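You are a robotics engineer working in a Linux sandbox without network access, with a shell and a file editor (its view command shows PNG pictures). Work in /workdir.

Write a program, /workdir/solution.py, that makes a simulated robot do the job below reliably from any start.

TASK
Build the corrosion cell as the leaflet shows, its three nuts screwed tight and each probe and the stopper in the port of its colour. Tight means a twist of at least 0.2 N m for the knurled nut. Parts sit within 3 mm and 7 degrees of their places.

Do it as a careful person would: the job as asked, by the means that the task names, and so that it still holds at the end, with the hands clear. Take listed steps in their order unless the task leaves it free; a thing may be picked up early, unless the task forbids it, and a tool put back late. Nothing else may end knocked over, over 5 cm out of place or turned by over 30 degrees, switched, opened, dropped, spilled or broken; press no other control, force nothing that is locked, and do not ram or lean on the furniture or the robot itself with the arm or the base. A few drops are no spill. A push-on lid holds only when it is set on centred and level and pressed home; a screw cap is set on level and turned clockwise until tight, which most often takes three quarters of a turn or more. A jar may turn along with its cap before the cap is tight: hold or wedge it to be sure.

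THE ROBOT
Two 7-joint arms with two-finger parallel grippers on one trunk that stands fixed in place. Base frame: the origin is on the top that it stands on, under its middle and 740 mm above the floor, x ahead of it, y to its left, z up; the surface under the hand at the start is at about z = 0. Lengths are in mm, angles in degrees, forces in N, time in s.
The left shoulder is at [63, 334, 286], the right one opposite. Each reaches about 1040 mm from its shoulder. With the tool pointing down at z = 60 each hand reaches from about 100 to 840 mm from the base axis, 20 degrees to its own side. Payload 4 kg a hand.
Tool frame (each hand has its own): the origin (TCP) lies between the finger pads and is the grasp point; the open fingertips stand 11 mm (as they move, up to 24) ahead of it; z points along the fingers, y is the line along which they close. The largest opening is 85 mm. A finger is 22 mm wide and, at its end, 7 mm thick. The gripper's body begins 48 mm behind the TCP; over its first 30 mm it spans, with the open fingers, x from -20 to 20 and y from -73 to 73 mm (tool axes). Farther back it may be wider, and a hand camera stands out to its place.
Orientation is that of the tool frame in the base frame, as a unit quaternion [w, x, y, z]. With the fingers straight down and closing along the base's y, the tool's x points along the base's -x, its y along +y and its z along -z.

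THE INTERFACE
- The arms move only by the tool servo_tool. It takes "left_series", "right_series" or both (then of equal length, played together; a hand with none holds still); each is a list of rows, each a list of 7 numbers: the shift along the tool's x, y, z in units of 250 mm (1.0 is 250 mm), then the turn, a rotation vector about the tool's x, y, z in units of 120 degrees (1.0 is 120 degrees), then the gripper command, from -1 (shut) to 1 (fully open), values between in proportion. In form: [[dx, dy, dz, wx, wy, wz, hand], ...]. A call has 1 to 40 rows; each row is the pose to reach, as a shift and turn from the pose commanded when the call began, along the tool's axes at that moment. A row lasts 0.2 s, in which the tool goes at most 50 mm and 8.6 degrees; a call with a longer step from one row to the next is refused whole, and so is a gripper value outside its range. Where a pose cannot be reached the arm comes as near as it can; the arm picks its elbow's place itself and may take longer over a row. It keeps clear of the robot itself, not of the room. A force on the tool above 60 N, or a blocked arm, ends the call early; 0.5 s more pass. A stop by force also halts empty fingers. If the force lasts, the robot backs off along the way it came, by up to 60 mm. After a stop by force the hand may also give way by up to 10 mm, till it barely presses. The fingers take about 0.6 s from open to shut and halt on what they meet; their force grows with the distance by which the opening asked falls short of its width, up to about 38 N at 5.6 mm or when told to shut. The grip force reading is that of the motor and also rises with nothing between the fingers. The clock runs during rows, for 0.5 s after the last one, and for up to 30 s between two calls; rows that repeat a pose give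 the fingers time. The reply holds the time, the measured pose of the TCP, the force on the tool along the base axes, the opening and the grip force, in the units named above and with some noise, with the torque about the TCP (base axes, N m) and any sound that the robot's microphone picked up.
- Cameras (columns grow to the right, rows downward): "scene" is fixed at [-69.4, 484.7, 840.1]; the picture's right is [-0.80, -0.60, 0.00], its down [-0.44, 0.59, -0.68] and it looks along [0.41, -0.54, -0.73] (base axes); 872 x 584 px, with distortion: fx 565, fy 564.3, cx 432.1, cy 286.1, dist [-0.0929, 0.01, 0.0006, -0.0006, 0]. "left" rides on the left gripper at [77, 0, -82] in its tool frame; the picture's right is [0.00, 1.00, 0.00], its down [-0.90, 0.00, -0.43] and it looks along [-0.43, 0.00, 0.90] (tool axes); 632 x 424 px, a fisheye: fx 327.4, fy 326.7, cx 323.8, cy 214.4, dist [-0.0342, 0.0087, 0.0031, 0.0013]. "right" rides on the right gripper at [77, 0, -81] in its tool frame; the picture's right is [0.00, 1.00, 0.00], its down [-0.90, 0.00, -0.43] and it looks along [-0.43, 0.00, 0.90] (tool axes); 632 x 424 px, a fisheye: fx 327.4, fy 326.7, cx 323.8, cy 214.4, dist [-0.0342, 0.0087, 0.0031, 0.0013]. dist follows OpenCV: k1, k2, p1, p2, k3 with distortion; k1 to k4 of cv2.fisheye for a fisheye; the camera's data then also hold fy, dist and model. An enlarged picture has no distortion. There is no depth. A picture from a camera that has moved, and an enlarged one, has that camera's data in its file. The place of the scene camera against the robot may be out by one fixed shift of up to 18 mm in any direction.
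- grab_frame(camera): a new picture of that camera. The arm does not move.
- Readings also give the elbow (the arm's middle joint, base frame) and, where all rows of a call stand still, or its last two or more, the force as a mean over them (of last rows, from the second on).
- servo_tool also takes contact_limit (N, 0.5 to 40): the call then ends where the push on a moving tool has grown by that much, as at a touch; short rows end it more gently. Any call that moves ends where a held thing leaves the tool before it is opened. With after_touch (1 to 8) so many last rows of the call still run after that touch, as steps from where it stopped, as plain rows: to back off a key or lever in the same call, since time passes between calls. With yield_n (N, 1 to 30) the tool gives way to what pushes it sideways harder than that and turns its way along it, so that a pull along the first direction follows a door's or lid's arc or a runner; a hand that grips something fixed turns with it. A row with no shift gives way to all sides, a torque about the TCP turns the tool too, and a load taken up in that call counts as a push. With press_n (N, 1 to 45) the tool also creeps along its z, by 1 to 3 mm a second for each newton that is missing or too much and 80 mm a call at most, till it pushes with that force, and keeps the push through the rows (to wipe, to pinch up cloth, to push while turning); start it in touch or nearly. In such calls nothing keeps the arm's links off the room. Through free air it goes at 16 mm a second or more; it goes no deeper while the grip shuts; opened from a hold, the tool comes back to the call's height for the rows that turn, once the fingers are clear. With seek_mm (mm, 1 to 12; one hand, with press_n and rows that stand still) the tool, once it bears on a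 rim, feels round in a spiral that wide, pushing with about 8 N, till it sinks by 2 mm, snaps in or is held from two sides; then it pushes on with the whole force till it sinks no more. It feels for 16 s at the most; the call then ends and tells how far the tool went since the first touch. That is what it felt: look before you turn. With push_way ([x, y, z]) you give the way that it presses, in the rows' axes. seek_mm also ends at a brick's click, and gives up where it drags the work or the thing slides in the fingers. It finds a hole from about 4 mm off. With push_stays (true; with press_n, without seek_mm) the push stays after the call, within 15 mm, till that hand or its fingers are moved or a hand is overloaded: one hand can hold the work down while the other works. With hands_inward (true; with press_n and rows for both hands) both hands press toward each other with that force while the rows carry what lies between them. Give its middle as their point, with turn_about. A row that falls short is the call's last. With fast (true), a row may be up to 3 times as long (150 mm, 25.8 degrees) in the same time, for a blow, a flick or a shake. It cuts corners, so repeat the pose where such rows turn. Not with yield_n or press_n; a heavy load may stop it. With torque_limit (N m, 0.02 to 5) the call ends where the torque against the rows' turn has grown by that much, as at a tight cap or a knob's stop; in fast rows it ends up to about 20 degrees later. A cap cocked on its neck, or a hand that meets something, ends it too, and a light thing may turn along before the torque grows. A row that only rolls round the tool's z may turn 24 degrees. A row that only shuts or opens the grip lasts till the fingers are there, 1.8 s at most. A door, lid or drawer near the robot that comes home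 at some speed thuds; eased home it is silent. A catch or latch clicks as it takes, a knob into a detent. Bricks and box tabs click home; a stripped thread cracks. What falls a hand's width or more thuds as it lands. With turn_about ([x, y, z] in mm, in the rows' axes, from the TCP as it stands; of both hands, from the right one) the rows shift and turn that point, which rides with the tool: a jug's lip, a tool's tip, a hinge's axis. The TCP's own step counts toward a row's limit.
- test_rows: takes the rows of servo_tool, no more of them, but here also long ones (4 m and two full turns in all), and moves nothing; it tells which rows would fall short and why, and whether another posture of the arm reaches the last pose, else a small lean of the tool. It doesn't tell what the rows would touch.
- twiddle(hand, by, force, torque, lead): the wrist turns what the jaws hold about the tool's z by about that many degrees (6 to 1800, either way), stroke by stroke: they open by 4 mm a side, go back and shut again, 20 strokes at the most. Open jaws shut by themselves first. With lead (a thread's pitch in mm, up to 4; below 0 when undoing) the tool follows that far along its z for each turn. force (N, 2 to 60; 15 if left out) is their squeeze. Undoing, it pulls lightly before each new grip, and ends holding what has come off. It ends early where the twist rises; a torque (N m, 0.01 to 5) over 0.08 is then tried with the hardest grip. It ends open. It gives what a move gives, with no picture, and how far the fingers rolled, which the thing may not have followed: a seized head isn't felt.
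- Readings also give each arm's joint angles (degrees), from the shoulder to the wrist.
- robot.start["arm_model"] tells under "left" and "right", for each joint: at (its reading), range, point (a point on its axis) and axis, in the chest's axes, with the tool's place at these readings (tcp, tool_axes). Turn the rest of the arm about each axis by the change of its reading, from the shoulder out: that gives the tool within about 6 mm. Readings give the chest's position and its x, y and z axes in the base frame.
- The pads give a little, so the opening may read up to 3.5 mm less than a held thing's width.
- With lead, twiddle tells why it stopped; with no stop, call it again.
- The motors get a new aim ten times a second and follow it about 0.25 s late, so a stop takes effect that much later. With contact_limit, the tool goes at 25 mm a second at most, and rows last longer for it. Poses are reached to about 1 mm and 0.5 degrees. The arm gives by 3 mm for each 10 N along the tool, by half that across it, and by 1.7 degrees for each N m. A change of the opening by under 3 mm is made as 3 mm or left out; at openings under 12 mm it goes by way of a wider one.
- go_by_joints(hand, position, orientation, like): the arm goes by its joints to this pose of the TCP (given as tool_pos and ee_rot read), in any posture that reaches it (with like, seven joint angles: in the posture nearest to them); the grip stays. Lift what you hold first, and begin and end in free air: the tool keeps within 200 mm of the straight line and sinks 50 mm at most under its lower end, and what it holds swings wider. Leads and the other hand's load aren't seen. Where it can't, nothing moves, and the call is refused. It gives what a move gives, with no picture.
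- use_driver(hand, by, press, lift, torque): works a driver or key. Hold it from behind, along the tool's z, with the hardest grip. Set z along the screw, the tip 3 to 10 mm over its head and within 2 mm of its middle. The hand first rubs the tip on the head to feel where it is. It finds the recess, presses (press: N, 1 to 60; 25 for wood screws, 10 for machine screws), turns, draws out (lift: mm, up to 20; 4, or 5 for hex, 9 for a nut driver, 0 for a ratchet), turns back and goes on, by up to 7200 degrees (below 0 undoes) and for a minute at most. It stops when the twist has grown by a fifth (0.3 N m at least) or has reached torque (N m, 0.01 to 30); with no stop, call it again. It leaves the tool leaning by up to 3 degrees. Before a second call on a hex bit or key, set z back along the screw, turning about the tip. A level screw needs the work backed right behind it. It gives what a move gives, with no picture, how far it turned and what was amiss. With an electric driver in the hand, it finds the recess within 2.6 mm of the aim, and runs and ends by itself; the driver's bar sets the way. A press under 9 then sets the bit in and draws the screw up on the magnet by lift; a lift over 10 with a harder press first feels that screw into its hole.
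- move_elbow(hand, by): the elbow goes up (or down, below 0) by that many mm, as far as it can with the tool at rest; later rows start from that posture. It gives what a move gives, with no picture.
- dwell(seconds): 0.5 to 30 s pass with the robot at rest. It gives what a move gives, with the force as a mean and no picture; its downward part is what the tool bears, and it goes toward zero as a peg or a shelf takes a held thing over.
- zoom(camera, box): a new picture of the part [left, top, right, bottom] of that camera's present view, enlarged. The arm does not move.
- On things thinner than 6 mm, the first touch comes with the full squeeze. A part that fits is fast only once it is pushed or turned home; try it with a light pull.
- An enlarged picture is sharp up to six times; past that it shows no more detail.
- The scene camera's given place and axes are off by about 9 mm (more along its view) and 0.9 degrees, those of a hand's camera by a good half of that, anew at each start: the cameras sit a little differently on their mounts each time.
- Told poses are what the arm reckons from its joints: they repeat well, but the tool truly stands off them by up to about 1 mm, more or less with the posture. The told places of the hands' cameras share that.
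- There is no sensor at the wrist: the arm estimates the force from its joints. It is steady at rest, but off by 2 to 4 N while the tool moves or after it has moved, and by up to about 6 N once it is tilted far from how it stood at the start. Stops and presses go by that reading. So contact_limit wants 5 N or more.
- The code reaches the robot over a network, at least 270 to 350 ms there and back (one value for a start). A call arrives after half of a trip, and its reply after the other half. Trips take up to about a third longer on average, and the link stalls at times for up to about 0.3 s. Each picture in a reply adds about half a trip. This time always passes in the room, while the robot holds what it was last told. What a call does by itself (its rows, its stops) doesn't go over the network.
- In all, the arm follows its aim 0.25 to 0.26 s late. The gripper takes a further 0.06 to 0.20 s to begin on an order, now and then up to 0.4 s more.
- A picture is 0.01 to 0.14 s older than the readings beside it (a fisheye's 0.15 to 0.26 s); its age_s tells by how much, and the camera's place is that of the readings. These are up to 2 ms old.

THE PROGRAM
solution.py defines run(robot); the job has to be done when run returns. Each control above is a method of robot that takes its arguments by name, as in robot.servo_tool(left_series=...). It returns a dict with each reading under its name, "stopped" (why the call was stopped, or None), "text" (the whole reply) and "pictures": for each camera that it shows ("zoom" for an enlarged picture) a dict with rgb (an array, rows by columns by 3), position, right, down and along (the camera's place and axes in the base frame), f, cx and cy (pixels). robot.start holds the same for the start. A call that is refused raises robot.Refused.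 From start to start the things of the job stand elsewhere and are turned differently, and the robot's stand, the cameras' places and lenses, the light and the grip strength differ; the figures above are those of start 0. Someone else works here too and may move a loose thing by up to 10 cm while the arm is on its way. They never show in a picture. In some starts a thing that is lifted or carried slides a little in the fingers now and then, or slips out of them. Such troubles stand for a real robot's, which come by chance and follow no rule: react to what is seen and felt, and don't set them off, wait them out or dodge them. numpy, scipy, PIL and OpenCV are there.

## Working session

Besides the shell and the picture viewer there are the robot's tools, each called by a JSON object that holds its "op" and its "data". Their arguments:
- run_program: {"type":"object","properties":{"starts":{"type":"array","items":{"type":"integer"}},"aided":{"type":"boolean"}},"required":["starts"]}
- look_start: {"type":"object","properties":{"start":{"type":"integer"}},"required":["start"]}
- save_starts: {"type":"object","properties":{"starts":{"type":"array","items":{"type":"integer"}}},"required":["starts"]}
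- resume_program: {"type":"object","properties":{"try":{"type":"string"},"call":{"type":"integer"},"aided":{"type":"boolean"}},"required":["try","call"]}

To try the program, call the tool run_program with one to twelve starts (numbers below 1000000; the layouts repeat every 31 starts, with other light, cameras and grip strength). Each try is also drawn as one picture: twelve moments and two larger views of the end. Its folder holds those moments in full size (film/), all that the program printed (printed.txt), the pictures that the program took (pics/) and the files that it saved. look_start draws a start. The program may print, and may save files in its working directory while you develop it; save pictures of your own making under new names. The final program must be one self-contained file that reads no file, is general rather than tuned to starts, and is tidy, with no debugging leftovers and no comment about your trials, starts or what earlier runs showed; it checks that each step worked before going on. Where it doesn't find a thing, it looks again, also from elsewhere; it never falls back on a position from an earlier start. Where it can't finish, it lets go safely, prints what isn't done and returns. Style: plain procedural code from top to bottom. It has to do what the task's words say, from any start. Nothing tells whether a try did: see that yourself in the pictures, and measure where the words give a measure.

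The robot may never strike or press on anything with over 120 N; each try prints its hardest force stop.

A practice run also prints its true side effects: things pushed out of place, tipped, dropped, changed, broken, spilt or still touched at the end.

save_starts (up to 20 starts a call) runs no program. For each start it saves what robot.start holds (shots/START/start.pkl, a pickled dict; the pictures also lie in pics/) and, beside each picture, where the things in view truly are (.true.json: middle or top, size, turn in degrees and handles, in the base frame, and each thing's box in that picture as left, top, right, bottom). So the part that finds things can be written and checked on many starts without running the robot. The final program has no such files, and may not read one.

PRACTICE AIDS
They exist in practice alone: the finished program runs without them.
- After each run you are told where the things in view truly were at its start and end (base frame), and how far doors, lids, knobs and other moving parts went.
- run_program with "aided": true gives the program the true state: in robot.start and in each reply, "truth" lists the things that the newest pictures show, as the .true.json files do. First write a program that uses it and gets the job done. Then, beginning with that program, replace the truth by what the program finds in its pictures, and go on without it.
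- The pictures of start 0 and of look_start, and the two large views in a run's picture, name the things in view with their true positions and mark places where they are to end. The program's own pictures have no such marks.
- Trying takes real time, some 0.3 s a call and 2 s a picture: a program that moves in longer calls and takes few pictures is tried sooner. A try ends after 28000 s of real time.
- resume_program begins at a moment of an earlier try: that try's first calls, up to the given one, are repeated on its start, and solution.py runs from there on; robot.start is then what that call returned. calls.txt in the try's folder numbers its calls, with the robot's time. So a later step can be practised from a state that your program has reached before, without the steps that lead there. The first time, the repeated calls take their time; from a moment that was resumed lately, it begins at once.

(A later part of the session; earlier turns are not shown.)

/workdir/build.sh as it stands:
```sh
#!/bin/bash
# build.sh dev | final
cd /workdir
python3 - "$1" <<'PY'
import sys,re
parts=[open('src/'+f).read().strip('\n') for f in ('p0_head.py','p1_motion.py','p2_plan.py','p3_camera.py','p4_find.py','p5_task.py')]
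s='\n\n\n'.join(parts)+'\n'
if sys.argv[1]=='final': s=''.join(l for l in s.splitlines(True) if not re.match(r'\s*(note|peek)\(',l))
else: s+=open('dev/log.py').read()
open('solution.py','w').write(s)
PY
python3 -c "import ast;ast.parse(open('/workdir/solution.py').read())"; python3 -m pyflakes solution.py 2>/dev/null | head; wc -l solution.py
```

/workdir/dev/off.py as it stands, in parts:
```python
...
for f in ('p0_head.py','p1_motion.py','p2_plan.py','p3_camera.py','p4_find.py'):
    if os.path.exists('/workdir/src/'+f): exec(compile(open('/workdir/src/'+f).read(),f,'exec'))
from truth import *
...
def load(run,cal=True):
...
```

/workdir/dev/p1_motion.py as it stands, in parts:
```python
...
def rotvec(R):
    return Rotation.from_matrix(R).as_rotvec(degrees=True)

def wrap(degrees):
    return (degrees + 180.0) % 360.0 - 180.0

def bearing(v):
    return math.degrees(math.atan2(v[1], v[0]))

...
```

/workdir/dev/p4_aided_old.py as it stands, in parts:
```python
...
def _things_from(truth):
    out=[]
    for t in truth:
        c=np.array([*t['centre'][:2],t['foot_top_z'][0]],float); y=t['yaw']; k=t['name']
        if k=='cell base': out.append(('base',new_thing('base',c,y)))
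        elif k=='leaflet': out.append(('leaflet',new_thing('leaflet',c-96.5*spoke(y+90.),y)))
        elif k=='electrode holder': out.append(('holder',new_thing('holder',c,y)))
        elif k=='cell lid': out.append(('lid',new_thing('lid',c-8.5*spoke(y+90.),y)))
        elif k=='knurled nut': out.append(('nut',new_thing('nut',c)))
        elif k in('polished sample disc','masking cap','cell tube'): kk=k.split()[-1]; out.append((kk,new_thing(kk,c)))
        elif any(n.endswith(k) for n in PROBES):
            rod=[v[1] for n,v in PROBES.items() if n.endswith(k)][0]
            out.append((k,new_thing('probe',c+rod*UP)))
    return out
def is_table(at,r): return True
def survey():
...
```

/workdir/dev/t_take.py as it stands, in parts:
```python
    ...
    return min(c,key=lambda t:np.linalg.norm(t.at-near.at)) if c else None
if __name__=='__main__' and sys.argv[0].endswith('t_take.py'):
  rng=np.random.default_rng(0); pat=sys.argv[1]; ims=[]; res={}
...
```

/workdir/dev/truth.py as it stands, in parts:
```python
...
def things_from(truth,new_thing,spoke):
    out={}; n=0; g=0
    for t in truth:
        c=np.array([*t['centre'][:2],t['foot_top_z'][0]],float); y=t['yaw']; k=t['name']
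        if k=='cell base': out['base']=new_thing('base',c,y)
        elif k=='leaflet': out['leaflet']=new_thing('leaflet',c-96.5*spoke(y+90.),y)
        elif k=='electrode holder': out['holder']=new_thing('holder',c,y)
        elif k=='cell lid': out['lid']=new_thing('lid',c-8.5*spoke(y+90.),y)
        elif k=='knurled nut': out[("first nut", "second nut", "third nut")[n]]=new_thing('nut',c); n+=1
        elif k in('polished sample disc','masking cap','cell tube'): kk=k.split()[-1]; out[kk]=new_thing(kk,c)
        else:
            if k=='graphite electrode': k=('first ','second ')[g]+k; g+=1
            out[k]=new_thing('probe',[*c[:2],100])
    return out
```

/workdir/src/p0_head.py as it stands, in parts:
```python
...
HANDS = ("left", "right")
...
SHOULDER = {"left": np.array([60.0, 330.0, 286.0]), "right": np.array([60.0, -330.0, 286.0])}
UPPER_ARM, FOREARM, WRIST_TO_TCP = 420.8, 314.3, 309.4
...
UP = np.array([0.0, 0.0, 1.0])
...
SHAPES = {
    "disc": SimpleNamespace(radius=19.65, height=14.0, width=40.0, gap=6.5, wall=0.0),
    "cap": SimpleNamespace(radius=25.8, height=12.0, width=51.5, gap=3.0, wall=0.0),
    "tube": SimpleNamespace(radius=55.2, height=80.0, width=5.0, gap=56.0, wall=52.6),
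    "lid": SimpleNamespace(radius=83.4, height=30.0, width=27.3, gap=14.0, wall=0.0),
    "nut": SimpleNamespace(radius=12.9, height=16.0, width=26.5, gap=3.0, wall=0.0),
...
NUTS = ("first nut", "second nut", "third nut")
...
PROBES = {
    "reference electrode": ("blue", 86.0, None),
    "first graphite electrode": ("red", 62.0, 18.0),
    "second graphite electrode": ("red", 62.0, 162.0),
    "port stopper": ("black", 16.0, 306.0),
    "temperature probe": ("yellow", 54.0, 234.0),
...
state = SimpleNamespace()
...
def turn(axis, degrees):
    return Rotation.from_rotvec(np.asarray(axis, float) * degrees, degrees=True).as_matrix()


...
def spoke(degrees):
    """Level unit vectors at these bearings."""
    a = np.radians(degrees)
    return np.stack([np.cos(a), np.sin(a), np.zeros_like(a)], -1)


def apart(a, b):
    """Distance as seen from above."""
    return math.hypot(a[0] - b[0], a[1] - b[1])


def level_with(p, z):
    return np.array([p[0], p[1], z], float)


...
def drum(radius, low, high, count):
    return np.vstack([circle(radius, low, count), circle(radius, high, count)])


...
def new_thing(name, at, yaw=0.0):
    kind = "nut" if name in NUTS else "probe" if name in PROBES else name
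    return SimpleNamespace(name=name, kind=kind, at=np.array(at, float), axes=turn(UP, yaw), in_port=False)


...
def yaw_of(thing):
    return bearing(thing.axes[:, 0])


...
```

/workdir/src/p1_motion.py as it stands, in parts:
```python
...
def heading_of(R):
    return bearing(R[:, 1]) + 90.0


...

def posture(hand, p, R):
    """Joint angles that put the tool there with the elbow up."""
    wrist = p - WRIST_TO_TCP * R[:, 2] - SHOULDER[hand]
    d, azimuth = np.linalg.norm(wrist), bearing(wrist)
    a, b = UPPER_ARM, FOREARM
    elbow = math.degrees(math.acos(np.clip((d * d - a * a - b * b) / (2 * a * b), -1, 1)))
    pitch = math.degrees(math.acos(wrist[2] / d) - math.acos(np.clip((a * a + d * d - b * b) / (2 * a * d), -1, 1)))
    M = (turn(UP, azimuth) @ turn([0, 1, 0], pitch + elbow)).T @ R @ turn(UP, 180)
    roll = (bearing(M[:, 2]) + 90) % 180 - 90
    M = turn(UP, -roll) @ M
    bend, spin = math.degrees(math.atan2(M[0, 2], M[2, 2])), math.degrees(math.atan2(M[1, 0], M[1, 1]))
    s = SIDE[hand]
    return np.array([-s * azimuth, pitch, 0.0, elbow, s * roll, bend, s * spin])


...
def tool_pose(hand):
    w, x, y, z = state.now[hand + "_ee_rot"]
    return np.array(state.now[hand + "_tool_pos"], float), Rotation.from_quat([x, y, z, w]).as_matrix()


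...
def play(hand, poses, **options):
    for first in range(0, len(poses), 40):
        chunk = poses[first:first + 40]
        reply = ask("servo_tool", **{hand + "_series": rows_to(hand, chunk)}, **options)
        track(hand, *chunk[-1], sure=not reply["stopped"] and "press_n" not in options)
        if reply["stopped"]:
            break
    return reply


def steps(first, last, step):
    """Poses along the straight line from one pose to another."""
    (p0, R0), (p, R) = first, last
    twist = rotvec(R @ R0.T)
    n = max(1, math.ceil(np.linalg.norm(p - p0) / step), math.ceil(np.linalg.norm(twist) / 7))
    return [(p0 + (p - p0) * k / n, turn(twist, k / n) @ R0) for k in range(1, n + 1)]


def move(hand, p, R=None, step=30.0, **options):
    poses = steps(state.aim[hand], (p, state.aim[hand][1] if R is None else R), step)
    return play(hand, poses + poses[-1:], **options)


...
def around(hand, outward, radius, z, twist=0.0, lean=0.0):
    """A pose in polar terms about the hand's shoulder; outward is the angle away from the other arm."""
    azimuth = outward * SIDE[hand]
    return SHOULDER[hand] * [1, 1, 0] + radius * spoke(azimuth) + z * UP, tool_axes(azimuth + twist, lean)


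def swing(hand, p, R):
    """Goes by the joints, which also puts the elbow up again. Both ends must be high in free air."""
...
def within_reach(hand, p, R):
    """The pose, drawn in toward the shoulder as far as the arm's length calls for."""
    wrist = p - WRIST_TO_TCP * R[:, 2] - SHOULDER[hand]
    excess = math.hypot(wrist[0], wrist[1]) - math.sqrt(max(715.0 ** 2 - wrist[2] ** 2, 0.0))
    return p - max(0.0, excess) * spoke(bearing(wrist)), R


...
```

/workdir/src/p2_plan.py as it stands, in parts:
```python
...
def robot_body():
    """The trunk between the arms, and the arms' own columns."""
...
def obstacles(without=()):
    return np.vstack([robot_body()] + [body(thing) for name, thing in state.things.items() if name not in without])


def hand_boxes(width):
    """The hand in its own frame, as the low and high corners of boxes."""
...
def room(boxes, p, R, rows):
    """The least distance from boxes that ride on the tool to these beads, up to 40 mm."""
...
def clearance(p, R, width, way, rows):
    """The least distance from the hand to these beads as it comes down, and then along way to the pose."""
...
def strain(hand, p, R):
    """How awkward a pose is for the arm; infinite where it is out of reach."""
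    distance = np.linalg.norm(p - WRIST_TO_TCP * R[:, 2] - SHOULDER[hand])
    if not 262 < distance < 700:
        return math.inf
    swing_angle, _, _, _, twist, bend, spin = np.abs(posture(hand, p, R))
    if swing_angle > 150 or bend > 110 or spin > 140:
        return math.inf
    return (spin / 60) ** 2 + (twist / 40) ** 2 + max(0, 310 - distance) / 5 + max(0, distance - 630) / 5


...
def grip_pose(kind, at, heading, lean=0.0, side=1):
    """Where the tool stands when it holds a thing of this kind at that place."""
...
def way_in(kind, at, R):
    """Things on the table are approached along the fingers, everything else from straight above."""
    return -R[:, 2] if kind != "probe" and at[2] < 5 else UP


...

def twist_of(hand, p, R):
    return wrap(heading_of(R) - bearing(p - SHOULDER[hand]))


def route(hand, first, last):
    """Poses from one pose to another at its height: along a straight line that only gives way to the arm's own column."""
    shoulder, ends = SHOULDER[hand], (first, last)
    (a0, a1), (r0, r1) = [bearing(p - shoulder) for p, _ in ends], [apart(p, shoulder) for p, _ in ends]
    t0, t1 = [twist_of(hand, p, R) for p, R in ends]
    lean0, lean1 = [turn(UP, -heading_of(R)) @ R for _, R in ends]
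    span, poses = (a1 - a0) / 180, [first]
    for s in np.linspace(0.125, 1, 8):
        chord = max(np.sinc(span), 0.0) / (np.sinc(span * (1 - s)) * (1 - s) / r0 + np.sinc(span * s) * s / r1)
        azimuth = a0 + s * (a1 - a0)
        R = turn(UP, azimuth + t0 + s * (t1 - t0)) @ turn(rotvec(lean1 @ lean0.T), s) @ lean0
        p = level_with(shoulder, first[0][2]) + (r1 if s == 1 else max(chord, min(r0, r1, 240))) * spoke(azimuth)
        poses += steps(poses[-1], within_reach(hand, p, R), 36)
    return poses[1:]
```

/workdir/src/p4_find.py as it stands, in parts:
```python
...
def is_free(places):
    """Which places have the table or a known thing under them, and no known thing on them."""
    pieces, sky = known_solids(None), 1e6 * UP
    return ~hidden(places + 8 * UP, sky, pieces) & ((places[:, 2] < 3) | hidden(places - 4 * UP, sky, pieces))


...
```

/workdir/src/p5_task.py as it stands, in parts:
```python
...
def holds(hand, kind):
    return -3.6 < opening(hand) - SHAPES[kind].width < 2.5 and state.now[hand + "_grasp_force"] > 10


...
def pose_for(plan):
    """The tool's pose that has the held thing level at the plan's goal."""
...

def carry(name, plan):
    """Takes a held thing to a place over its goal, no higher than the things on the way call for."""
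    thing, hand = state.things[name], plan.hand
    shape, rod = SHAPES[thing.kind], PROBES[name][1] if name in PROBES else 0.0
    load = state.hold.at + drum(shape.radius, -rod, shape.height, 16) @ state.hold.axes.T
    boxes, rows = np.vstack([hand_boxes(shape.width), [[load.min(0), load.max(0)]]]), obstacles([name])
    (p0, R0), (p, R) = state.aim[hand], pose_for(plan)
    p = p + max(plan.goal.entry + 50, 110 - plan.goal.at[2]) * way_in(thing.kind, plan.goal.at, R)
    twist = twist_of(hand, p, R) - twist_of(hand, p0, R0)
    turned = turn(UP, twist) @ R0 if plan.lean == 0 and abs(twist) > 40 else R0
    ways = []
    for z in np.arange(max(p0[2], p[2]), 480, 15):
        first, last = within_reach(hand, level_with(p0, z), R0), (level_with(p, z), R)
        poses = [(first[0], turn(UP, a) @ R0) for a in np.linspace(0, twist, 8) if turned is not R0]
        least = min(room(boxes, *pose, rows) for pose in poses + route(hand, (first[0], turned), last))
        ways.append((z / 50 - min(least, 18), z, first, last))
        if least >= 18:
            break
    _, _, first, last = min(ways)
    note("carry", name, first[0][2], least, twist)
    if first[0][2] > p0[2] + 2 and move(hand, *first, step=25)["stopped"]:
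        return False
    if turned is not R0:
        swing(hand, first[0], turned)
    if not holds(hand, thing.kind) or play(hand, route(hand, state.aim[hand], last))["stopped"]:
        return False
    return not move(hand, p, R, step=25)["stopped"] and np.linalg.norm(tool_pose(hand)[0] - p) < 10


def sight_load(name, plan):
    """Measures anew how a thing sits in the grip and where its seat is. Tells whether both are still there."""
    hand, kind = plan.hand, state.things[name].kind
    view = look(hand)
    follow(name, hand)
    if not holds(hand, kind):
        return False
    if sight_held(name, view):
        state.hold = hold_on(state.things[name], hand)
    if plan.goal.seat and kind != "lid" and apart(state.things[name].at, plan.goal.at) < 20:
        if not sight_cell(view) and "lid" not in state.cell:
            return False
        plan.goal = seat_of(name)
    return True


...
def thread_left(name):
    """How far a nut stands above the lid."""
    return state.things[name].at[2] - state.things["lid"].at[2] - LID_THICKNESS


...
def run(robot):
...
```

```bash
cd /workdir && cat > dev/lint.py <<'EOF'
import ast,builtins,sys,symtable
src=open('/workdir/solution.py').read(); top=symtable.symtable(src,'s','exec')
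g={s.get_name() for s in top.get_symbols() if s.is_assigned() or s.is_imported() or s.is_namespace()}|set(dir(builtins)); used=set()
def walk(t):
    for s in t.get_symbols():
        if s.is_referenced() and (s.is_global() or t is top):
            used.add(s.get_name())
            if s.get_name() not in g: print('undefined',s.get_name(),'in',t.get_name())
        if t is not top and s.is_local() and not s.is_referenced() and s.get_name() not in('_',) and not s.is_free() and not any(s.get_name() in [x.get_name() for x in c.get_symbols()] for c in t.get_children()) and not s.get_name().startswith('.'): print('unused local',s.get_name(),'in',t.get_name())
    for c in t.get_children(): walk(c)
walk(top); print('unused globals',sorted(g-set(dir(builtins))-used-{'run'}))
EOF
python3 dev/lint.py; cat dev/truth.py; cat > dev/t_dry.py <<'EOF'
# dry run of the task logic with a kinematic stand-in for the robot and perfect sight
import sys,time,pickle,os,re,json,glob
for f in ('p0_head.py','p1_motion.py','p2_plan.py','p3_camera.py','p4_find.py','p5_task.py'): exec(compile(open('/workdir/src/'+f).read(),f,'exec'))
_src=open('/workdir/dev/p4_aided_old.py').read(); exec(_src[:_src.index('def is_table')].replace("new_thing('nut',c)","new_thing(NUTS[0],c)").replace("new_thing('probe',c+rod*UP)","new_thing([n for n in PROBES if n.endswith(k)][0],c+rod*UP)"))
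def truth_things(s):
    seen=[]
    for f in glob.glob(f'/workdir/shots/{s}/**/*.true.json',recursive=True):
        t=json.load(open(f)); seen+=_things_from(t['things'] if isinstance(t,dict) else t)
    out={}
    for k,t in seen:
        if any(apart(t.at,o.at)<5 and o.kind==t.kind for o in out.values()): continue
        names=[n for n in (NUTS if k=='nut' else [n for n in PROBES if n.endswith(k)] if t.kind=='probe' else [k]) if n not in out]
        if names: t.name=names[0]; out[names[0]]=t
    return out
class Fake:
    class Refused(Exception): pass
    def __init__(s):
        s.pose={h:around(h,0,350,400) for h in HANDS}; s.w=dict.fromkeys(HANDS,85.); s.t=0; s.start=s.reply(); s.n=0
    def reply(s):
        r={'clock':s.t,'stopped':None,'text':''}
        for h in HANDS:
            x,y,z,w=Rotation.from_matrix(s.pose[h][1]).as_quat(); r.update({h+'_tool_pos':list(s.pose[h][0]),h+'_ee_rot':[w,x,y,z],h+'_width':s.w[h],h+'_grasp_force':20,h+'_torque':[0,0,0.3*(len(state.studs)==3 and thread_left(list(state.studs)[-1])<0.2) if hasattr(state,'studs') else 0]})
        return r
    def servo_tool(s,left_series=None,right_series=None,contact_limit=None):
        h='left' if left_series else 'right'; rows=np.array(left_series or right_series); p,R=s.pose[h]; assert len(rows)<=40
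        d=np.diff(np.vstack([np.zeros(7),rows]),axis=0); assert np.linalg.norm(d[:,:3],axis=1).max()*250<=50,d
        for r in d: assert np.linalg.norm(r[3:6])*120<=(8.6 if np.abs(r[[0,1,3,4]]).max()>1e-9 else 24),r
        r=rows[-1]; s.pose[h]=(p+R@r[:3]*250-(R[:,2]*3 if contact_limit in(8,) or (contact_limit==12 and s.w[h]==26.5) else 0),R@turn(r[3:6],120)); s.w[h]=(r[6]+1)*42.5 if r[6]>-1 else SHAPES[state.things[CUR[0]].kind].width; s.t+=0.2*len(rows)+1; s.n+=1
        for r in rows:
            q=(p+R@r[:3]*250,R@turn(r[3:6],120)); dist=np.linalg.norm(q[0]-WRIST_TO_TCP*q[1][:,2]-SHOULDER[h]); j=posture(h,*q)
            if not 255<dist<725 or abs(j[5])>115 or abs(j[6])>170: W.add((CUR[0],round(dist,-1),round(j[5],-1),round(j[6],-1)))
        return s.reply()
    def go_by_joints(s,hand,position,orientation,like):
        w,x,y,z=orientation; s.pose[hand]=(np.array(position),Rotation.from_quat([x,y,z,w]).as_matrix()); s.t+=4; s.n+=1; return s.reply()
    def test_rows(s,**k): return {'text':''}
CUR=['disc']; W=set()
def note(*a):
    if len(a)>1 and isinstance(a[1],str) and a[1] in state.things: CUR[0]=a[1]
    if a[0]=='carry': L.append('%s z%.0f r%.0f t%.0f'%(a[1][:7],*a[2:]))
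def look(h): return None
def sight(*a): return True
sight_held=sight_height=sight
def survey():
    state.things=truth_things(S); assert len(state.things)==16,sorted(state.things)
    feet=[rows[rows[:,2]<25] for rows in [robot_body(),*map(body,state.things.values())]]; state.table,state.begun=ConvexHull(np.vstack(feet)[:,:2]).equations,True
if __name__=='__main__':
  for S in map(int,sys.argv[1:]):
    L=[]; W=set(); t0=time.time(); r=Fake()
    try: run(r)
    except AssertionError as e: print('ASSERT',str(e)[:300])
    print(S,'%.0fs cpu, %.0fs %d calls'%(time.time()-t0,r.t,r.n),'|'.join(L),W or '',flush=True)
EOF
python3 dev/t_dry.py 1 7 2>&1 | tail -20
```

```text
unused local p0 in rows_to
unused local R0 in rows_to
unused local without in obstacles
unused local way in clearance
unused local nut in plan_stance
unused local rows in plan_stance
unused local margin in hand_solids
unused local without in known_solids
unused local count in loop_edge
unused local low in flank_edges
unused local high in flank_edges
unused local moved in pixels_at
unused local trial in slopes_at
unused local across in slopes_at
unused local function in gather
unused local extra in gather
unused local moved in gather
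unused local z in band
unused local score in candidates
unused local R in survey
unused local loose in stroke
unused local key in ask
unused globals []
import json,glob,numpy as np
def load_truth(s):
    T={}
    for f in glob.glob(f'/workdir/shots/{s}/pics/*.true.json'):
        for t in json.load(open(f))['things']: T[(t['name'],tuple(t['centre']))]=t
    return list(T.values())
def things_from(truth,new_thing,spoke):
    out={}; n=0; g=0
    for t in truth:
        c=np.array([*t['centre'][:2],t['foot_top_z'][0]],float); y=t['yaw']; k=t['name']
        if k=='cell base': out['base']=new_thing('base',c,y)
        elif k=='leaflet': out['leaflet']=new_thing('leaflet',c-96.5*spoke(y+90.),y)
        elif k=='electrode holder': out['holder']=new_thing('holder',c,y)
        elif k=='cell lid': out['lid']=new_thing('lid',c-8.5*spoke(y+90.),y)
        elif k=='knurled nut': out[("first nut", "second nut", "third nut")[n]]=new_thing('nut',c); n+=1
        elif k in('polished sample disc','masking cap','cell tube'): kk=k.split()[-1]; out[kk]=new_thing(kk,c)
        else:
            if k=='graphite electrode': k=('first ','second ')[g]+k; g+=1
            out[k]=new_thing('probe',[*c[:2],100])
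    return out
1 3s cpu, 991s 360 calls disc z169 r24 t40|cap z177 r18 t36|cap z149 r22 t11|tube z445 r30 t107|lid z209 r40 t85|second  z198 r40 t137|first n z288 r20 t140|third n z135 r40 t-58|third n z198 r40 t26|referen z289 r40 t-40|first g z245 r18 t74|second  z275 r27 t50|port st z239 r40 t-16|tempera z239 r22 t32|gas tub z283 r26 t12 {('tube', np.float64(710.0), np.float64(120.0), np.float64(40.0)), ('tube', np.float64(720.0), np.float64(120.0), np.float64(40.0)), ('tube', np.float64(720.0), np.float64(120.0), np.float64(-60.0))}
7 2s cpu, 939s 343 calls disc z193 r28 t127|disc z169 r28 t-62|cap z164 r19 t-34|tube z220 r19 t-12|lid z209 r40 t145|third n z198 r40 t-10|second  z198 r40 t-6|first n z198 r40 t-9|referen z289 r40 t-22|first g z245 r19 t-55|second  z245 r19 t-35|port st z239 r36 t-19|tempera z254 r18 t24|gas tub z253 r19 t3 
```

```bash
cd /workdir && sed -i "s/W.add((CUR\[0\],round(dist,-1),round(j\[5\],-1),round(j\[6\],-1)))/W.add((CUR[0],int(round(dist,-1)),int(round(j[5],-1))))/" dev/t_dry.py && python3 dev/t_dry.py $(seq 0 19) 2>&1 | sed 's/|referen.*gas tub[^{]*/ /' | cut -c1-420
```

```text
ASSERT [-4.89988159e-02 -1.20925513e-01  3.43093403e-02  1.70728611e+00
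 -1.44070399e-16  2.43825726e+00  0.00000000e+00]
0 2s cpu, 418s 151 calls disc z169 r19 t73|cap z164 r25 t63|tube z220 r19 t80|lid z209 r40 t48|first n z258 r19 t-45|second  z198 r26 t64|third n z194 r33 t80 
1 3s cpu, 991s 360 calls disc z169 r24 t40|cap z177 r18 t36|cap z149 r22 t11|tube z445 r30 t107|lid z209 r40 t85|second  z198 r40 t137|first n z288 r20 t140|third n z135 r40 t-58|third n z198 r40 t26 {('tube', 720, 120), ('tube', 710, 120)}
2 4s cpu, 990s 369 calls disc z134 r27 t-47|disc z169 r19 t1|cap z132 r40 t-16|cap z164 r19 t1|tube z220 r19 t-19|lid z209 r40 t-147|first n z198 r40 t8|second  z198 r40 t-20|third n z165 r29 t9|third n z198 r40 t4 
3 3s cpu, 963s 353 calls disc z169 r23 t27|cap z134 r19 t32|tube z220 r19 t48|lid z209 r40 t19|second  z198 r40 t38|third n z135 r26 t-109|third n z198 r40 t-5|first n z189 r32 t-4|first n z198 r40 t5 
Stopped: no grip reaches the third nut. Not done: nuts, reference electrode, first graphite electrode, second graphite electrode, port stopper, temperature probe, gas tube.
4 8s cpu, 391s 140 calls disc z169 r19 t-79|cap z164 r19 t87|tube z220 r19 t47|lid z209 r40 t104|first n z198 r40 t-44|second  z318 r21 t-125 
5 2s cpu, 926s 341 calls disc z169 r21 t-4|cap z132 r40 t3|cap z164 r19 t-3|tube z220 r19 t1|lid z209 r40 t-150|first n z228 r19 t44|second  z198 r40 t2|third n z198 r40 t84 
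6 2s cpu, 930s 341 calls disc z169 r25 t-57|cap z146 r22 t-17|cap z134 r28 t-3|tube z220 r19 t73|lid z209 r40 t106|second  z198 r40 t8|third n z198 r20 t90|first n z198 r40 t-126 
7 2s cpu, 939s 343 calls disc z193 r28 t127|disc z169 r28 t-62|cap z164 r19 t-34|tube z220 r19 t-12|lid z209 r40 t145|third n z198 r40 t-10|second  z198 r40 t-6|first n z198 r40 t-9 
8 2s cpu, 911s 331 calls disc z334 r24 t75|cap z164 r21 t2|tube z220 r19 t-6|lid z209 r40 t-134|first n z198 r40 t63|third n z198 r38 t49|second  z198 r40 t114 
9 2s cpu, 917s 332 calls disc z139 r22 t-36|cap z164 r19 t6|tube z220 r19 t-20|lid z269 r22 t132|first n z198 r40 t33|second  z198 r40 t118|third n z258 r20 t79 
ASSERT [-3.22100651e-03 -6.28754358e-02  8.63066093e-04 -7.62976977e-01
 -4.57920719e-18 -2.84746884e+00  0.00000000e+00]
10 0s cpu, 21s 9 calls disc z179 r21 t-122 
11 2s cpu, 1082s 407 calls disc z154 r21 t5|disc z184 r21 t36|cap z164 r25 t-1|cap z179 r21 t36|tube z220 r19 t-5|lid z209 r40 t52|first n z198 r37 t22|second  z137 r40 t2|second  z258 r20 t-71|third n z198 r40 t-39 
12 3s cpu, 961s 349 calls disc z304 r20 t125|cap z164 r19 t4|tube z220 r19 t-14|lid z239 r19 t-46|third n z198 r40 t9|second  z198 r40 t81|first n z144 r18 t-35|first n z198 r40 t5 
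13 2s cpu, 950s 347 calls disc z154 r20 t43|cap z164 r19 t66|tube z220 r28 t102|lid z209 r40 t-1|third n z198 r37 t56|first n z198 r40 t-75|second  z180 r24 t-106|second  z198 r40 t-3 
14 3s cpu, 945s 349 calls disc z319 r19 t109|cap z164 r19 t0|tube z220 r19 t-12|lid z209 r40 t122|first n z198 r40 t-14|third n z180 r21 t-80|third n z198 r40 t3|second  z179 r31 t-161|second  z198 r40 t-0 {('second nut', 580, 50), ('second nut', 500, 20), ('second nut', 670, 80), ('second nut', 630, 70), ('second nut', 540, 40)}
15 2s cpu, 944s 344 calls disc z169 r25 t111|cap z131 r22 t-31|cap z164 r22 t-12|tube z220 r19 t-41|lid z209 r40 t-26|second  z198 r40 t-8|first n z198 r40 t16|third n z198 r40 t4 
16 2s cpu, 935s 343 calls disc z139 r22 t-11|cap z147 r28 t36|cap z164 r21 t-28|tube z220 r19 t-9|lid z209 r40 t84|first n z198 r37 t39|third n z198 r40 t-1|second  z198 r40 t17 
17 3s cpu, 969s 357 calls disc z134 r37 t11|disc z169 r19 t-30|cap z164 r19 t-13|tube z220 r19 t29|lid z209 r40 t-64|third n z198 r40 t-29|second  z198 r37 t3|first n z135 r40 t-34|first n z198 r40 t-5 
18 2s cpu, 963s 357 calls disc z134 r40 t39|disc z169 r25 t5|cap z147 r28 t45|cap z164 r21 t5|tube z220 r19 t-20|lid z209 r40 t95|second  z198 r40 t13|first n z198 r37 t-14|third n z198 r40 t-30 
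19 2s cpu, 944s 344 calls disc z154 r18 t-16|cap z132 r40 t0|cap z134 r21 t44|tube z220 r19 t-28|lid z209 r25 t-9|first n z198 r40 t3|second  z198 r40 t6|third n z198 r40 t-2 
```

```bash
cd /workdir && python3 - <<'EOF'
s=open('src/p2_plan.py').read()
a=s.index('def twist_of(')
s=s[:a]+'''def twist_of(hand, p, R):
    return wrap(heading_of(R) - bearing(wrist_of(hand, p, R)))


def route(hand, first, last, bow=0.0):
    """Poses from one pose to another at its height. The wrist goes straight, but for a bow and the arm's own column."""
    wrists = [wrist_of(hand, *pose) for pose in (first, last)]
    (a0, a1), (r0, r1) = [bearing(wrist) for wrist in wrists], [math.hypot(*wrist[:2]) for wrist in wrists]
    t0, t1 = [twist_of(hand, *pose) for pose in (first, last)]
    lean0, lean1 = [turn(UP, -heading_of(R)) @ R for _, R in (first, last)]
    span, poses = (a1 - a0) / 180, [first]
    for s in np.linspace(0.125, 1, 8):
        chord = max(np.sinc(span), 0.0) / (np.sinc(span * (1 - s)) * (1 - s) / r0 + np.sinc(span * s) * s / r1)
        radius = r1 if s == 1 else max(chord + bow * math.sin(math.pi * s), min(r0, r1, 230))
        azimuth = a0 + s * (a1 - a0)
        R = turn(UP, azimuth + t0 + s * (t1 - t0)) @ turn(rotvec(lean1 @ lean0.T), s) @ lean0
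        p = level_with(SHOULDER[hand] + radius * spoke(azimuth) + WRIST_TO_TCP * R[:, 2], first[0][2])
        poses += steps(poses[-1], within_reach(hand, p, R), 36)
    return poses[1:]
'''
s=s.replace("np.linalg.norm(p - WRIST_TO_TCP * R[:, 2] - SHOULDER[hand])","np.linalg.norm(wrist_of(hand, p, R))")
open('src/p2_plan.py','w').write(s)
s=open('src/p1_motion.py').read()
s=s.replace("wrist = p - WRIST_TO_TCP * R[:, 2] - SHOULDER[hand]","wrist = wrist_of(hand, p, R)")
s=s.replace('''def posture(hand, p, R):''','''def wrist_of(hand, p, R):
    """From the shoulder to the wrist, with the tool in that pose."""
    return p - WRIST_TO_TCP * R[:, 2] - SHOULDER[hand]


def posture(hand, p, R):''')
s=s.replace('''    for first in range(0, len(poses), 40):
        chunk = poses[first:first + 40]''','''    """Goes through the poses, in calls short enough to turn by less than half a turn."""
    for first in range(0, len(poses), 24):
        chunk = poses[first:first + 24]''')
open('src/p1_motion.py','w').write(s)

s=open('src/p5_task.py').read()
a=s.index('def carry(name, plan):'); b=s.index('def sight_load(')
s=s[:a]+'''def plan_route(name, hand, p, R, turned):
    """The height and the bow at which a held thing passes all others on its way to over the pose, the lower the better."""
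    shape, rod = SHAPES[state.things[name].kind], PROBES[name][1] if name in PROBES else 0.0
    load = state.hold.at + drum(shape.radius, -rod, shape.height, 16) @ state.hold.axes.T
    boxes, rows = np.vstack([hand_boxes(shape.width), [[load.min(0), load.max(0)]]]), obstacles([name])
    (p0, R0), options = state.aim[hand], []
    for z in np.arange(max(p0[2], p[2]), max(p0[2], p[2], 370) + 1, 15):
        start = within_reach(hand, level_with(p0, z), R0)[0]
        turning = [(start, turn(UP, angle) @ R0) for angle in np.linspace(0, turned, 8)]
        for bow in (0, -70, 70, -140, 140):
            least = min(room(boxes, *pose, rows) for pose in turning + route(hand, turning[-1], (level_with(p, z), R), bow))
            options.append((z / 50 + abs(bow) / 100 - min(least, 18), z, bow))
        if min(options)[0] < z / 50 - 18 + 0.3:
            break
    note("carry", name, *min(options), turned)
    return min(options)[1:]


def carry(name, plan):
    """Takes a held thing to a place over its goal. Tells whether it got there."""
    hand, kind = plan.hand, state.things[name].kind
    (p0, R0), (p, R) = state.aim[hand], pose_for(plan)
    p = p + max(plan.goal.entry + 50, 110 - plan.goal.at[2]) * way_in(kind, plan.goal.at, R)
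    twist = twist_of(hand, p, R) - twist_of(hand, p0, R0)
    turned = twist if plan.lean == 0 and abs(twist) > 40 else 0.0
    z, bow = plan_route(name, hand, p, R, turned)
    start = within_reach(hand, level_with(p0, z), R0)[0]
    if z > p0[2] + 2 and move(hand, start, step=25)["stopped"]:
        return False
    if turned:
        swing(hand, start, turn(UP, turned) @ R0)
    if not holds(hand, kind) or play(hand, route(hand, state.aim[hand], (level_with(p, z), R), bow))["stopped"]:
        return False
    return not move(hand, p, R, step=25)["stopped"] and np.linalg.norm(tool_pose(hand)[0] - p) < 10


'''+s[b:]
open('src/p5_task.py','w').write(s)
s=open('dev/t_dry.py').read()
s=s.replace("L.append('%s z%.0f r%.0f t%.0f'%(a[1][:7],*a[2:]))","L.append('%s r%.0f z%.0f b%.0f t%.0f'%(a[1][:7],a[3]/50+abs(a[4])/100-a[2],*a[3:]))").replace("int(round(j[5],-1))))","int(round(j[5],-1)),int(round(j[6],-1))))")
open('dev/t_dry.py','w').write(s)
EOF
python3 dev/t_dry.py $(seq 0 19) 2>&1 | sed 's/|referen.*gas tub[^{]*/ /; s/ r18//g; s/ b0//g; s/ t0//g' | cut -c1-420
```

```text
0 3s cpu, 964s 353 calls disc z169 t73|cap z164 t63|tube z220 t80|lid z209 t48|first n z258 t-45|second  z198 t64|third n z194 b70|third n z198 
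1 4s cpu, 993s 366 calls disc z169 t40|cap z162|cap z149|tube r-2 z205 t107|lid z209 t85|second  z198 t137|first n z288 t140|third n z135|third n z198 
2 4s cpu, 997s 375 calls disc z149|disc z169|cap z132|cap z164|tube z220|lid z209 t-147|first n z198|second  z198|third n z165|third n z198 
3 3s cpu, 969s 359 calls disc z169|cap z134|tube z220 t48|lid z209|second  z198|third n z135|third n z198|first n z189 b70|first n z198 
Stopped: no grip reaches the third nut. Not done: nuts, reference electrode, first graphite electrode, second graphite electrode, port stopper, temperature probe, gas tube.
4 8s cpu, 391s 140 calls disc z169 t-79|cap z164 t87|tube z220 t47|lid z209 t104|first n z198 t-44|second  z318 t-125 
5 2s cpu, 931s 346 calls disc z169|cap z132|cap z164|tube z220|lid z209 t-150|first n z228 t44|second  z198|third n z198 t84 
6 2s cpu, 936s 347 calls disc z169 t-57|cap z161 b140|cap z134|tube z220 t73|lid z209 t106|second  z198|third n z198 t90|first n z198 t-126 
7 2s cpu, 944s 348 calls disc z193|disc z169 t-62|cap z164|tube z220|lid z209 t145|third n z198|second  z198|first n z198 
8 3s cpu, 916s 336 calls disc z334 t75|cap z164|tube z220|lid z209 t-134|first n z198 t63|third n z198 t49|second  z198 t114 
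9 2s cpu, 922s 337 calls disc z139|cap z164|tube z220|lid z224 b-70 t132|first n z198|second  z198 t118|third n z258 t79 
10 2s cpu, 961s 354 calls disc z179|disc z169 t-97|cap z134 t-93|tube z220|lid z209 t-53|second  z198|third n z198|first n z198 t-56 
11 3s cpu, 1083s 410 calls disc z154|disc z139 b70|cap z164|cap z134 b70|tube z220|lid z209 t52|first n z198|second  z137|second  z258 t-71|third n z198 
12 4s cpu, 966s 354 calls disc z304 t125|cap z164|tube z220|lid z239 t-46|third n z198|second  z198 t81|first n z144|first n z198 
13 3s cpu, 955s 352 calls disc z154 t43|cap z164 t66|tube r16 z220 t102|lid z209|third n z198 t56|first n z198 t-75|second  z180|second  z198 
14 4s cpu, 950s 354 calls disc z319 t109|cap z164|tube z220|lid z209 t122|first n z198|third n z180|third n z198|second  z164 b-140|second  z198 {('second nut', 540, 40, -170), ('second nut', 580, 50, -180), ('second nut', 670, 80, -180), ('second nut', 500, 20, -170), ('second nut', 630, 70, -180)}
15 2s cpu, 950s 350 calls disc z169 t111|cap z146|cap z164|tube z220 t-41|lid z209|second  z198|first n z198|third n z198 
16 2s cpu, 940s 348 calls disc z139|cap z147|cap z164|tube z220|lid z209 t84|first n z198|third n z198|second  z198 
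17 3s cpu, 974s 362 calls disc z134|disc z169|cap z164|tube z220|lid z209 t-64|third n z198|second  z198|first n z135|first n z198 
18 3s cpu, 968s 362 calls disc z134|disc z169|cap z162|cap z164|tube z220|lid z209 t95|second  z198|first n z198|third n z198 
19 2s cpu, 949s 349 calls disc z154|cap z132|cap z134 t44|tube z220|lid z209|first n z198|second  z198|third n z198 
```

```bash
cd /workdir && cat > /tmp/t14.py <<'EOF'
__name__='x'
exec(open('/workdir/dev/t_dry.py').read())
np.set_printoptions(precision=0,suppress=True)
_route=route; _carry=carry
def carry(name,plan):
    if plan.lean:
        p,R=pose_for(plan); h=plan.hand; p0,R0=state.aim[h]
        po=route(h,(p0,R0),(level_with(p,p0[2]),R))
        print(S,name,h,'lean',plan.lean,'twists %.0f %.0f'%(twist_of(h,p0,R0),twist_of(h,p,R)),'j5,j6,j7:',*[posture(h,*q)[4:] for q in [(p0,R0)]+po[len(po)//4::len(po)//4+1]+po[-1:]])
    return _carry(name,plan)
for S in range(20):
    L=[]; run(Fake())
EOF
python3 /tmp/t14.py | cut -c1-200
```

```text
0 third nut right lean 35 twists -0 69 j5,j6,j7: [-0. 63. -0.] [16. 52.  8.] [30. 51. 17.] [35. 61. 37.] [33. 78. 57.]
1 cap left lean 15 twists 3 36 j5,j6,j7: [-1. 50. -2.] [ -5.  45. -10.] [ -9.  45. -18.] [-12.  50. -28.] [ -9.  69. -31.]
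1 third nut left lean 15 twists 63 16 j5,j6,j7: [-18.  49. -50.] [-14.  55. -39.] [ -9.  61. -28.] [ -5.  70. -16.] [ -4.  72. -14.]
2 disc right lean -15 twists 48 -4 j5,j6,j7: [-13.  62.  53.] [-10.  49.  38.] [-6. 40. 19.] [ 1. 35. -2.] [ 2. 35. -6.]
2 cap left lean 15 twists -1 -14 j5,j6,j7: [ 0. 53.  0.] [ 2. 55.  4.] [ 3. 59.  9.] [ 4. 62. 11.] [ 4. 64. 12.]
2 third nut left lean 15 twists -12 -4 j5,j6,j7: [ 3. 70. 10.] [ 3. 66.  8.] [ 2. 65.  7.] [ 1. 66.  4.] [ 1. 66.  4.]
3 third nut left lean 15 twists 105 4 j5,j6,j7: [-19.  51. -94.] [-17.  59. -64.] [-11.  65. -36.] [-3. 69. -9.] [-1. 69. -3.]
3 first nut right lean 25 twists 2 -1 j5,j6,j7: [ 1. 57.  1.] [ 0. 50.  0.] [-0. 50. -0.] [-1. 65. -2.] [-0. 78. -1.]
3 port stopper right lean 8 twists -22 36 j5,j6,j7: [ -3.  67. -21.] [-1. 68. -4.] [ 2. 68. 13.] [ 5. 66. 30.] [ 5. 66. 34.]
Stopped: no grip reaches the third nut. Not done: nuts, reference electrode, first graphite electrode, second graphite electrode, port stopper, temperature probe, gas tube.
5 cap left lean 15 twists -2 1 j5,j6,j7: [ 0. 54.  1.] [ 0. 51.  1.] [-0. 51. -0.] [-0. 53. -1.] [-0. 53. -1.]
6 cap left lean 35 twists -1 -14 j5,j6,j7: [ 0. 61.  0.] [ 4. 48.  1.] [ 7. 48.  3.] [ 8. 58.  6.] [ 8. 75. 10.]
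7 disc left lean 35 twists -0 116 j5,j6,j7: [ 0. 62.  0.] [-25.  54. -15.] [-51.  46. -34.] [-58.  41. -58.] [-54.  40. -74.]
10 disc right lean 15 twists 117 3 j5,j6,j7: [ 19.  44. 104.] [23. 42. 67.] [16. 47. 40.] [ 7. 53. 16.] [ 1. 58.  2.]
10 second graphite electrode right lean 8 twists -14 -43 j5,j6,j7: [ -2.  68. -13.] [ -4.  67. -23.] [ -5.  66. -32.] [ -5.  67. -37.] [ -6.  69. -40.]
10 temperature probe right lean 8 twists -2 -29 j5,j6,j7: [-0. 67. -2.] [ -2.  67. -15.] [ -3.  68. -21.] [ -4.  72. -28.] [ -4.  72. -28.]
12 first nut left lean 25 twists 44 20 j5,j6,j7: [-19.  63. -33.] [-17.  62. -26.] [-13.  64. -21.] [ -9.  70. -16.] [ -9.  72. -16.]
12 second graphite electrode right lean 8 twists -0 44 j5,j6,j7: [-0. 68. -0.] [ 2. 67. 13.] [ 4. 67. 26.] [ 5. 69. 38.] [ 6. 72. 42.]
13 second nut left lean 15 twists 116 16 j5,j6,j7: [ -19.   46. -104.] [-20.  49. -71.] [-15.  55. -44.] [ -6.  62. -19.] [ -5.  64. -13.]
14 third nut left lean 15 twists 70 -1 j5,j6,j7: [-15.  68. -64.] [-12.  65. -42.] [ -7.  65. -22.] [-1. 66. -3.] [ 0. 66.  1.]
14 second nut left lean 35 twists 176 13 j5,j6,j7: [ -30.    5. -147.] [-59.  37. -66.] [-33.  66. -40.] [-13.  84. -18.] [ -7.  89. -10.]
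15 cap left lean 35 twists -1 -27 j5,j6,j7: [ 1. 63.  1.] [ 6. 56.  4.] [11. 56.  7.] [15. 67. 14.] [15. 80. 20.]
16 cap left lean 15 twists 3 36 j5,j6,j7: [-1. 49. -2.] [-5. 45. -9.] [ -9.  45. -19.] [-10.  56. -28.] [ -9.  69. -31.]
17 disc left lean 15 twists 1 11 j5,j6,j7: [-0. 52. -1.] [-2. 51. -4.] [-3. 53. -6.] [-3. 56. -8.] [-3. 56. -8.]
17 first nut left lean 15 twists 42 16 j5,j6,j7: [-13.  52. -34.] [ -9.  58. -27.] [ -6.  66. -20.] [ -4.  74. -15.]
18 disc right lean 15 twists -52 -22 j5,j6,j7: [-16.  49. -41.] [-12.  52. -32.] [ -9.  53. -23.] [ -7.  54. -17.]
18 cap left lean 15 twists -3 37 j5,j6,j7: [ 1. 71.  3.] [-3. 65. -8.] [ -6.  62. -18.] [-10.  61. -29.] [-10.  61. -31.]
19 cap left lean 15 twists 2 3 j5,j6,j7: [-1. 52. -2.] [-1. 53. -2.] [-1. 55. -2.] [-1. 56. -2.]
```

```bash
cd /workdir && cat > /tmp/t4.py <<'EOF'
__name__='x'
exec(open('/workdir/dev/t_dry.py').read())
np.set_printoptions(precision=0,suppress=True)
S=4; state.things=truth_things(4)
for n,t in state.things.items(): print(n,t.at,round(yaw_of(t)),end='; ')
name=min(NUTS,key=lambda n:apart(state.things[n].at,(154,-356))); at=state.things[name].at; rows=obstacles([name]); print()
for hand in HANDS:
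  for lean in (0,8,-8,15,-15,25,-25,35,-35,45,-45,55,65):
    best=[]
    for h in np.arange(-180,180,5.):
        p,R=grip_pose('nut',at,h,lean)
        if math.isfinite(strain(hand,p,R)): best.append((clearance(p,R,26.5+12,way_in('nut',at,R),rows),h,strain(hand,p,R)))
    if best: print(hand,lean,np.array(sorted(best)[::-1][:3]).ravel())
EOF
python3 /tmp/t4.py; ls shots/4/pics
```

```text
base [310. -98.   0.] 94; disc [139. -64.   0.] 0; cap [292. 317.   0.] 0; tube [154. 168.   0.] 0; lid [436.  97.   0.] -4; first graphite electrode [ 274. -287.  100.] 0; second graphite electrode [ 250. -397.  100.] 0; gas tube [ 237. -348.  100.] 0; temperature probe [ 300. -383.  100.] 0; port stopper [ 224. -300.  100.] 0; reference electrode [ 287. -335.  100.] 0; first nut [ 414. -345.    0.] 0; second nut [  98. -197.    0.] 0; third nut [ 154. -356.    0.] 0; leaflet [ 487. -250.    0.] -92; holder [ 262. -342.    0.] -75; 
left 0 [-35. -15.  14. -35. -20.  14. -35. -10.  14.]
left 8 [-8.  5. 15. -9. 10. 15. -9. 15. 14.]
left -8 [ -38. -125.    7.  -39. -120.    6.  -41. -130.    8.]
left 15 [ 0. 35.  9.  0. 30. 10.  0. 25. 11.]
left -15 [ -19. -155.   11.  -21. -160.   13.  -22. -165.   14.]
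left 25 [ 0. 45.  3.  0. 40.  3.  0. 35.  5.]
left -25 [   0. -145.    5.   -0. -150.    8.   -1. -140.    3.]
left 35 [ 0. 50.  3.  0. 45.  3.  0. 40.  3.]
left -35 [   0. -130.    5.    0. -135.    4.    0. -140.    4.]
left 45 [ -1. 175.  13.  -1. 170.   9.  -1. 165.   5.]
left -45 [   0. -125.    8.    0. -130.    7.    0. -135.    7.]
left 55 [ -1. 175.  15.  -1. 170.  10.  -1. 165.   6.]
left 65 [ -1. 170.  13.  -1. 165.   8.  -1. 160.   4.]
right 35 [ 0. 30.  9.  0. 25.  8.  0. 20.  8.]
right 45 [-1. 65.  9. -1. 60.  8. -1. 55.  6.]
right 55 [-1. 95. 10. -1. 90.  8. -1. 85.  7.]
right 65 [ -1. 125.  10.  -1. 120.   8.  -1. 115.   7.]
000_left.json
000_left.png
000_left.true.json
000_right.json
000_right.png
000_right.true.json
000_scene.json
000_scene.png
000_scene.true.json
```

```bash
cd /workdir && python3 - <<'EOF'
s=open('src/p2_plan.py').read()
s=s.replace("if swing_angle > 150 or bend > 110 or spin > 140:","if swing_angle > 150 or bend > 110 or spin > 140 or abs(twist_of(hand, p, R)) > 150:")
s=s.replace('''def twist_of(hand, p, R):
    return wrap(heading_of(R) - bearing(wrist_of(hand, p, R)))


''','')
open('src/p2_plan.py','w').write(s)
s=open('src/p1_motion.py').read()
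s=s.replace('''def posture(hand, p, R):''','''def twist_of(hand, p, R):
    """The hand's heading against the way in which its arm points."""
    return wrap(heading_of(R) - bearing(wrist_of(hand, p, R)))


def posture(hand, p, R):''')
open('src/p1_motion.py','w').write(s)

s=open('src/p5_task.py').read()
a=s.index('def plan_route('); b=s.index('def sight_load(')
s=s[:a]+'''def plan_route(name, hand, p, R, twist):
    """How a held thing passes all others on its way to over the pose, the lower the better.

    Gives the height, the bow, and how much of the hand's twist is made before setting out; the rest is made on arrival.
    """
    shape, rod = SHAPES[state.things[name].kind], PROBES[name][1] if name in PROBES else 0.0
    load = state.hold.at + drum(shape.radius, -rod, shape.height, 16) @ state.hold.axes.T
    boxes, rows = np.vstack([hand_boxes(shape.width), [[load.min(0), load.max(0)]]]), obstacles([name])
    (p0, R0), options = state.aim[hand], []
    for z in np.arange(max(p0[2], p[2]), max(p0[2], p[2], 370) + 1, 15):
        for early in {twist, 0.0}:
            leaving = [(within_reach(hand, level_with(p0, z), R0)[0], turn(UP, a) @ R0) for a in np.linspace(0, early, 8)]
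            arriving = [(level_with(p, z), turn(UP, a) @ R) for a in np.linspace(early - twist, 0, 8)]
            for bow in (0, -70, 70, -140, 140):
                least = min(room(boxes, *pose, rows) for pose in leaving + route(hand, leaving[-1], arriving[0], bow) + arriving)
                options.append((z / 50 + abs(bow) / 100 + 0.5 * (early != twist) - min(least, 18), z, bow, early))
        if min(options)[0] < z / 50 + 0.3 - 18:
            break
    note("carry", name, *min(options), twist)
    return min(options)[1:]


def carry(name, plan):
    """Takes a held thing to a place over its goal. Tells whether it got there."""
    hand, kind = plan.hand, state.things[name].kind
    (p0, R0), (p, R) = state.aim[hand], pose_for(plan)
    p = p + max(plan.goal.entry + 50, 110 - plan.goal.at[2]) * way_in(kind, plan.goal.at, R)
    twist = twist_of(hand, p, R) - twist_of(hand, p0, R0)
    twist = twist if plan.lean == 0 and abs(twist) > 40 else 0.0
    z, bow, early = plan_route(name, hand, p, R, twist)
    start, end = within_reach(hand, level_with(p0, z), R0)[0], level_with(p, z)
    going = z < p0[2] + 2 or not move(hand, start, step=25)["stopped"]
    if going and early:
        going = swing(hand, start, turn(UP, early) @ R0) and holds(hand, kind)
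    going = going and not play(hand, route(hand, state.aim[hand], (end, turn(UP, early - twist) @ R), bow))["stopped"]
    if going and early != twist:
        going = swing(hand, end, R) and holds(hand, kind)
    return going and not move(hand, p, R, step=25)["stopped"] and np.linalg.norm(tool_pose(hand)[0] - p) < 10


'''+s[b:]
open('src/p5_task.py','w').write(s)
s=open('dev/t_dry.py').read()
s=s.replace("'%s r%.0f z%.0f b%.0f t%.0f'%(a[1][:7],a[3]/50+abs(a[4])/100-a[2],*a[3:])","'%s r%.0f z%.0f b%.0f%s'%(a[1][:7],a[3]/50+abs(a[4])/100-a[2]+0.5*(a[5]!=a[6]),*a[3:5],' late'*int(a[5]!=a[6]))")
open('dev/t_dry.py','w').write(s)
EOF
python3 dev/t_dry.py 1 8 12 14 2>&1 | sed 's/ r18//g; s/ b0//g' | cut -c1-420; ./build.sh dev; python3 dev/lint.py | grep -v "unused local"
```

```text
1 4s cpu, 993s 366 calls disc z169|cap z162|cap z149|tube z220 late|lid z209|second  z198|first n z228 late|third n z135|third n z198|referen z289|first g z245|second  z275|port st z239|tempera z239|gas tub z283 
8 3s cpu, 916s 336 calls disc z274 late|cap z164|tube z220|lid z209|first n z198|third n z198|second  z198|referen z289|first g z245|second  z275|port st z239|tempera z269|gas tub z268 
12 5s cpu, 965s 354 calls disc z244 late|cap z164|tube z220|lid z239|third n z198|second  z198|first n z144|first n z198|referen z289|first g z245|second  z277|port st z239|tempera z269|gas tub z268 
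Stopped: no grip reaches the second nut. Not done: nuts, reference electrode, first graphite electrode, second graphite electrode, port stopper, temperature probe, gas tube.
14 9s cpu, 409s 150 calls disc z259 late|cap z164|tube z220|lid z209|first n z198|third n z180|third n z198 
1522 solution.py
unused globals []
```

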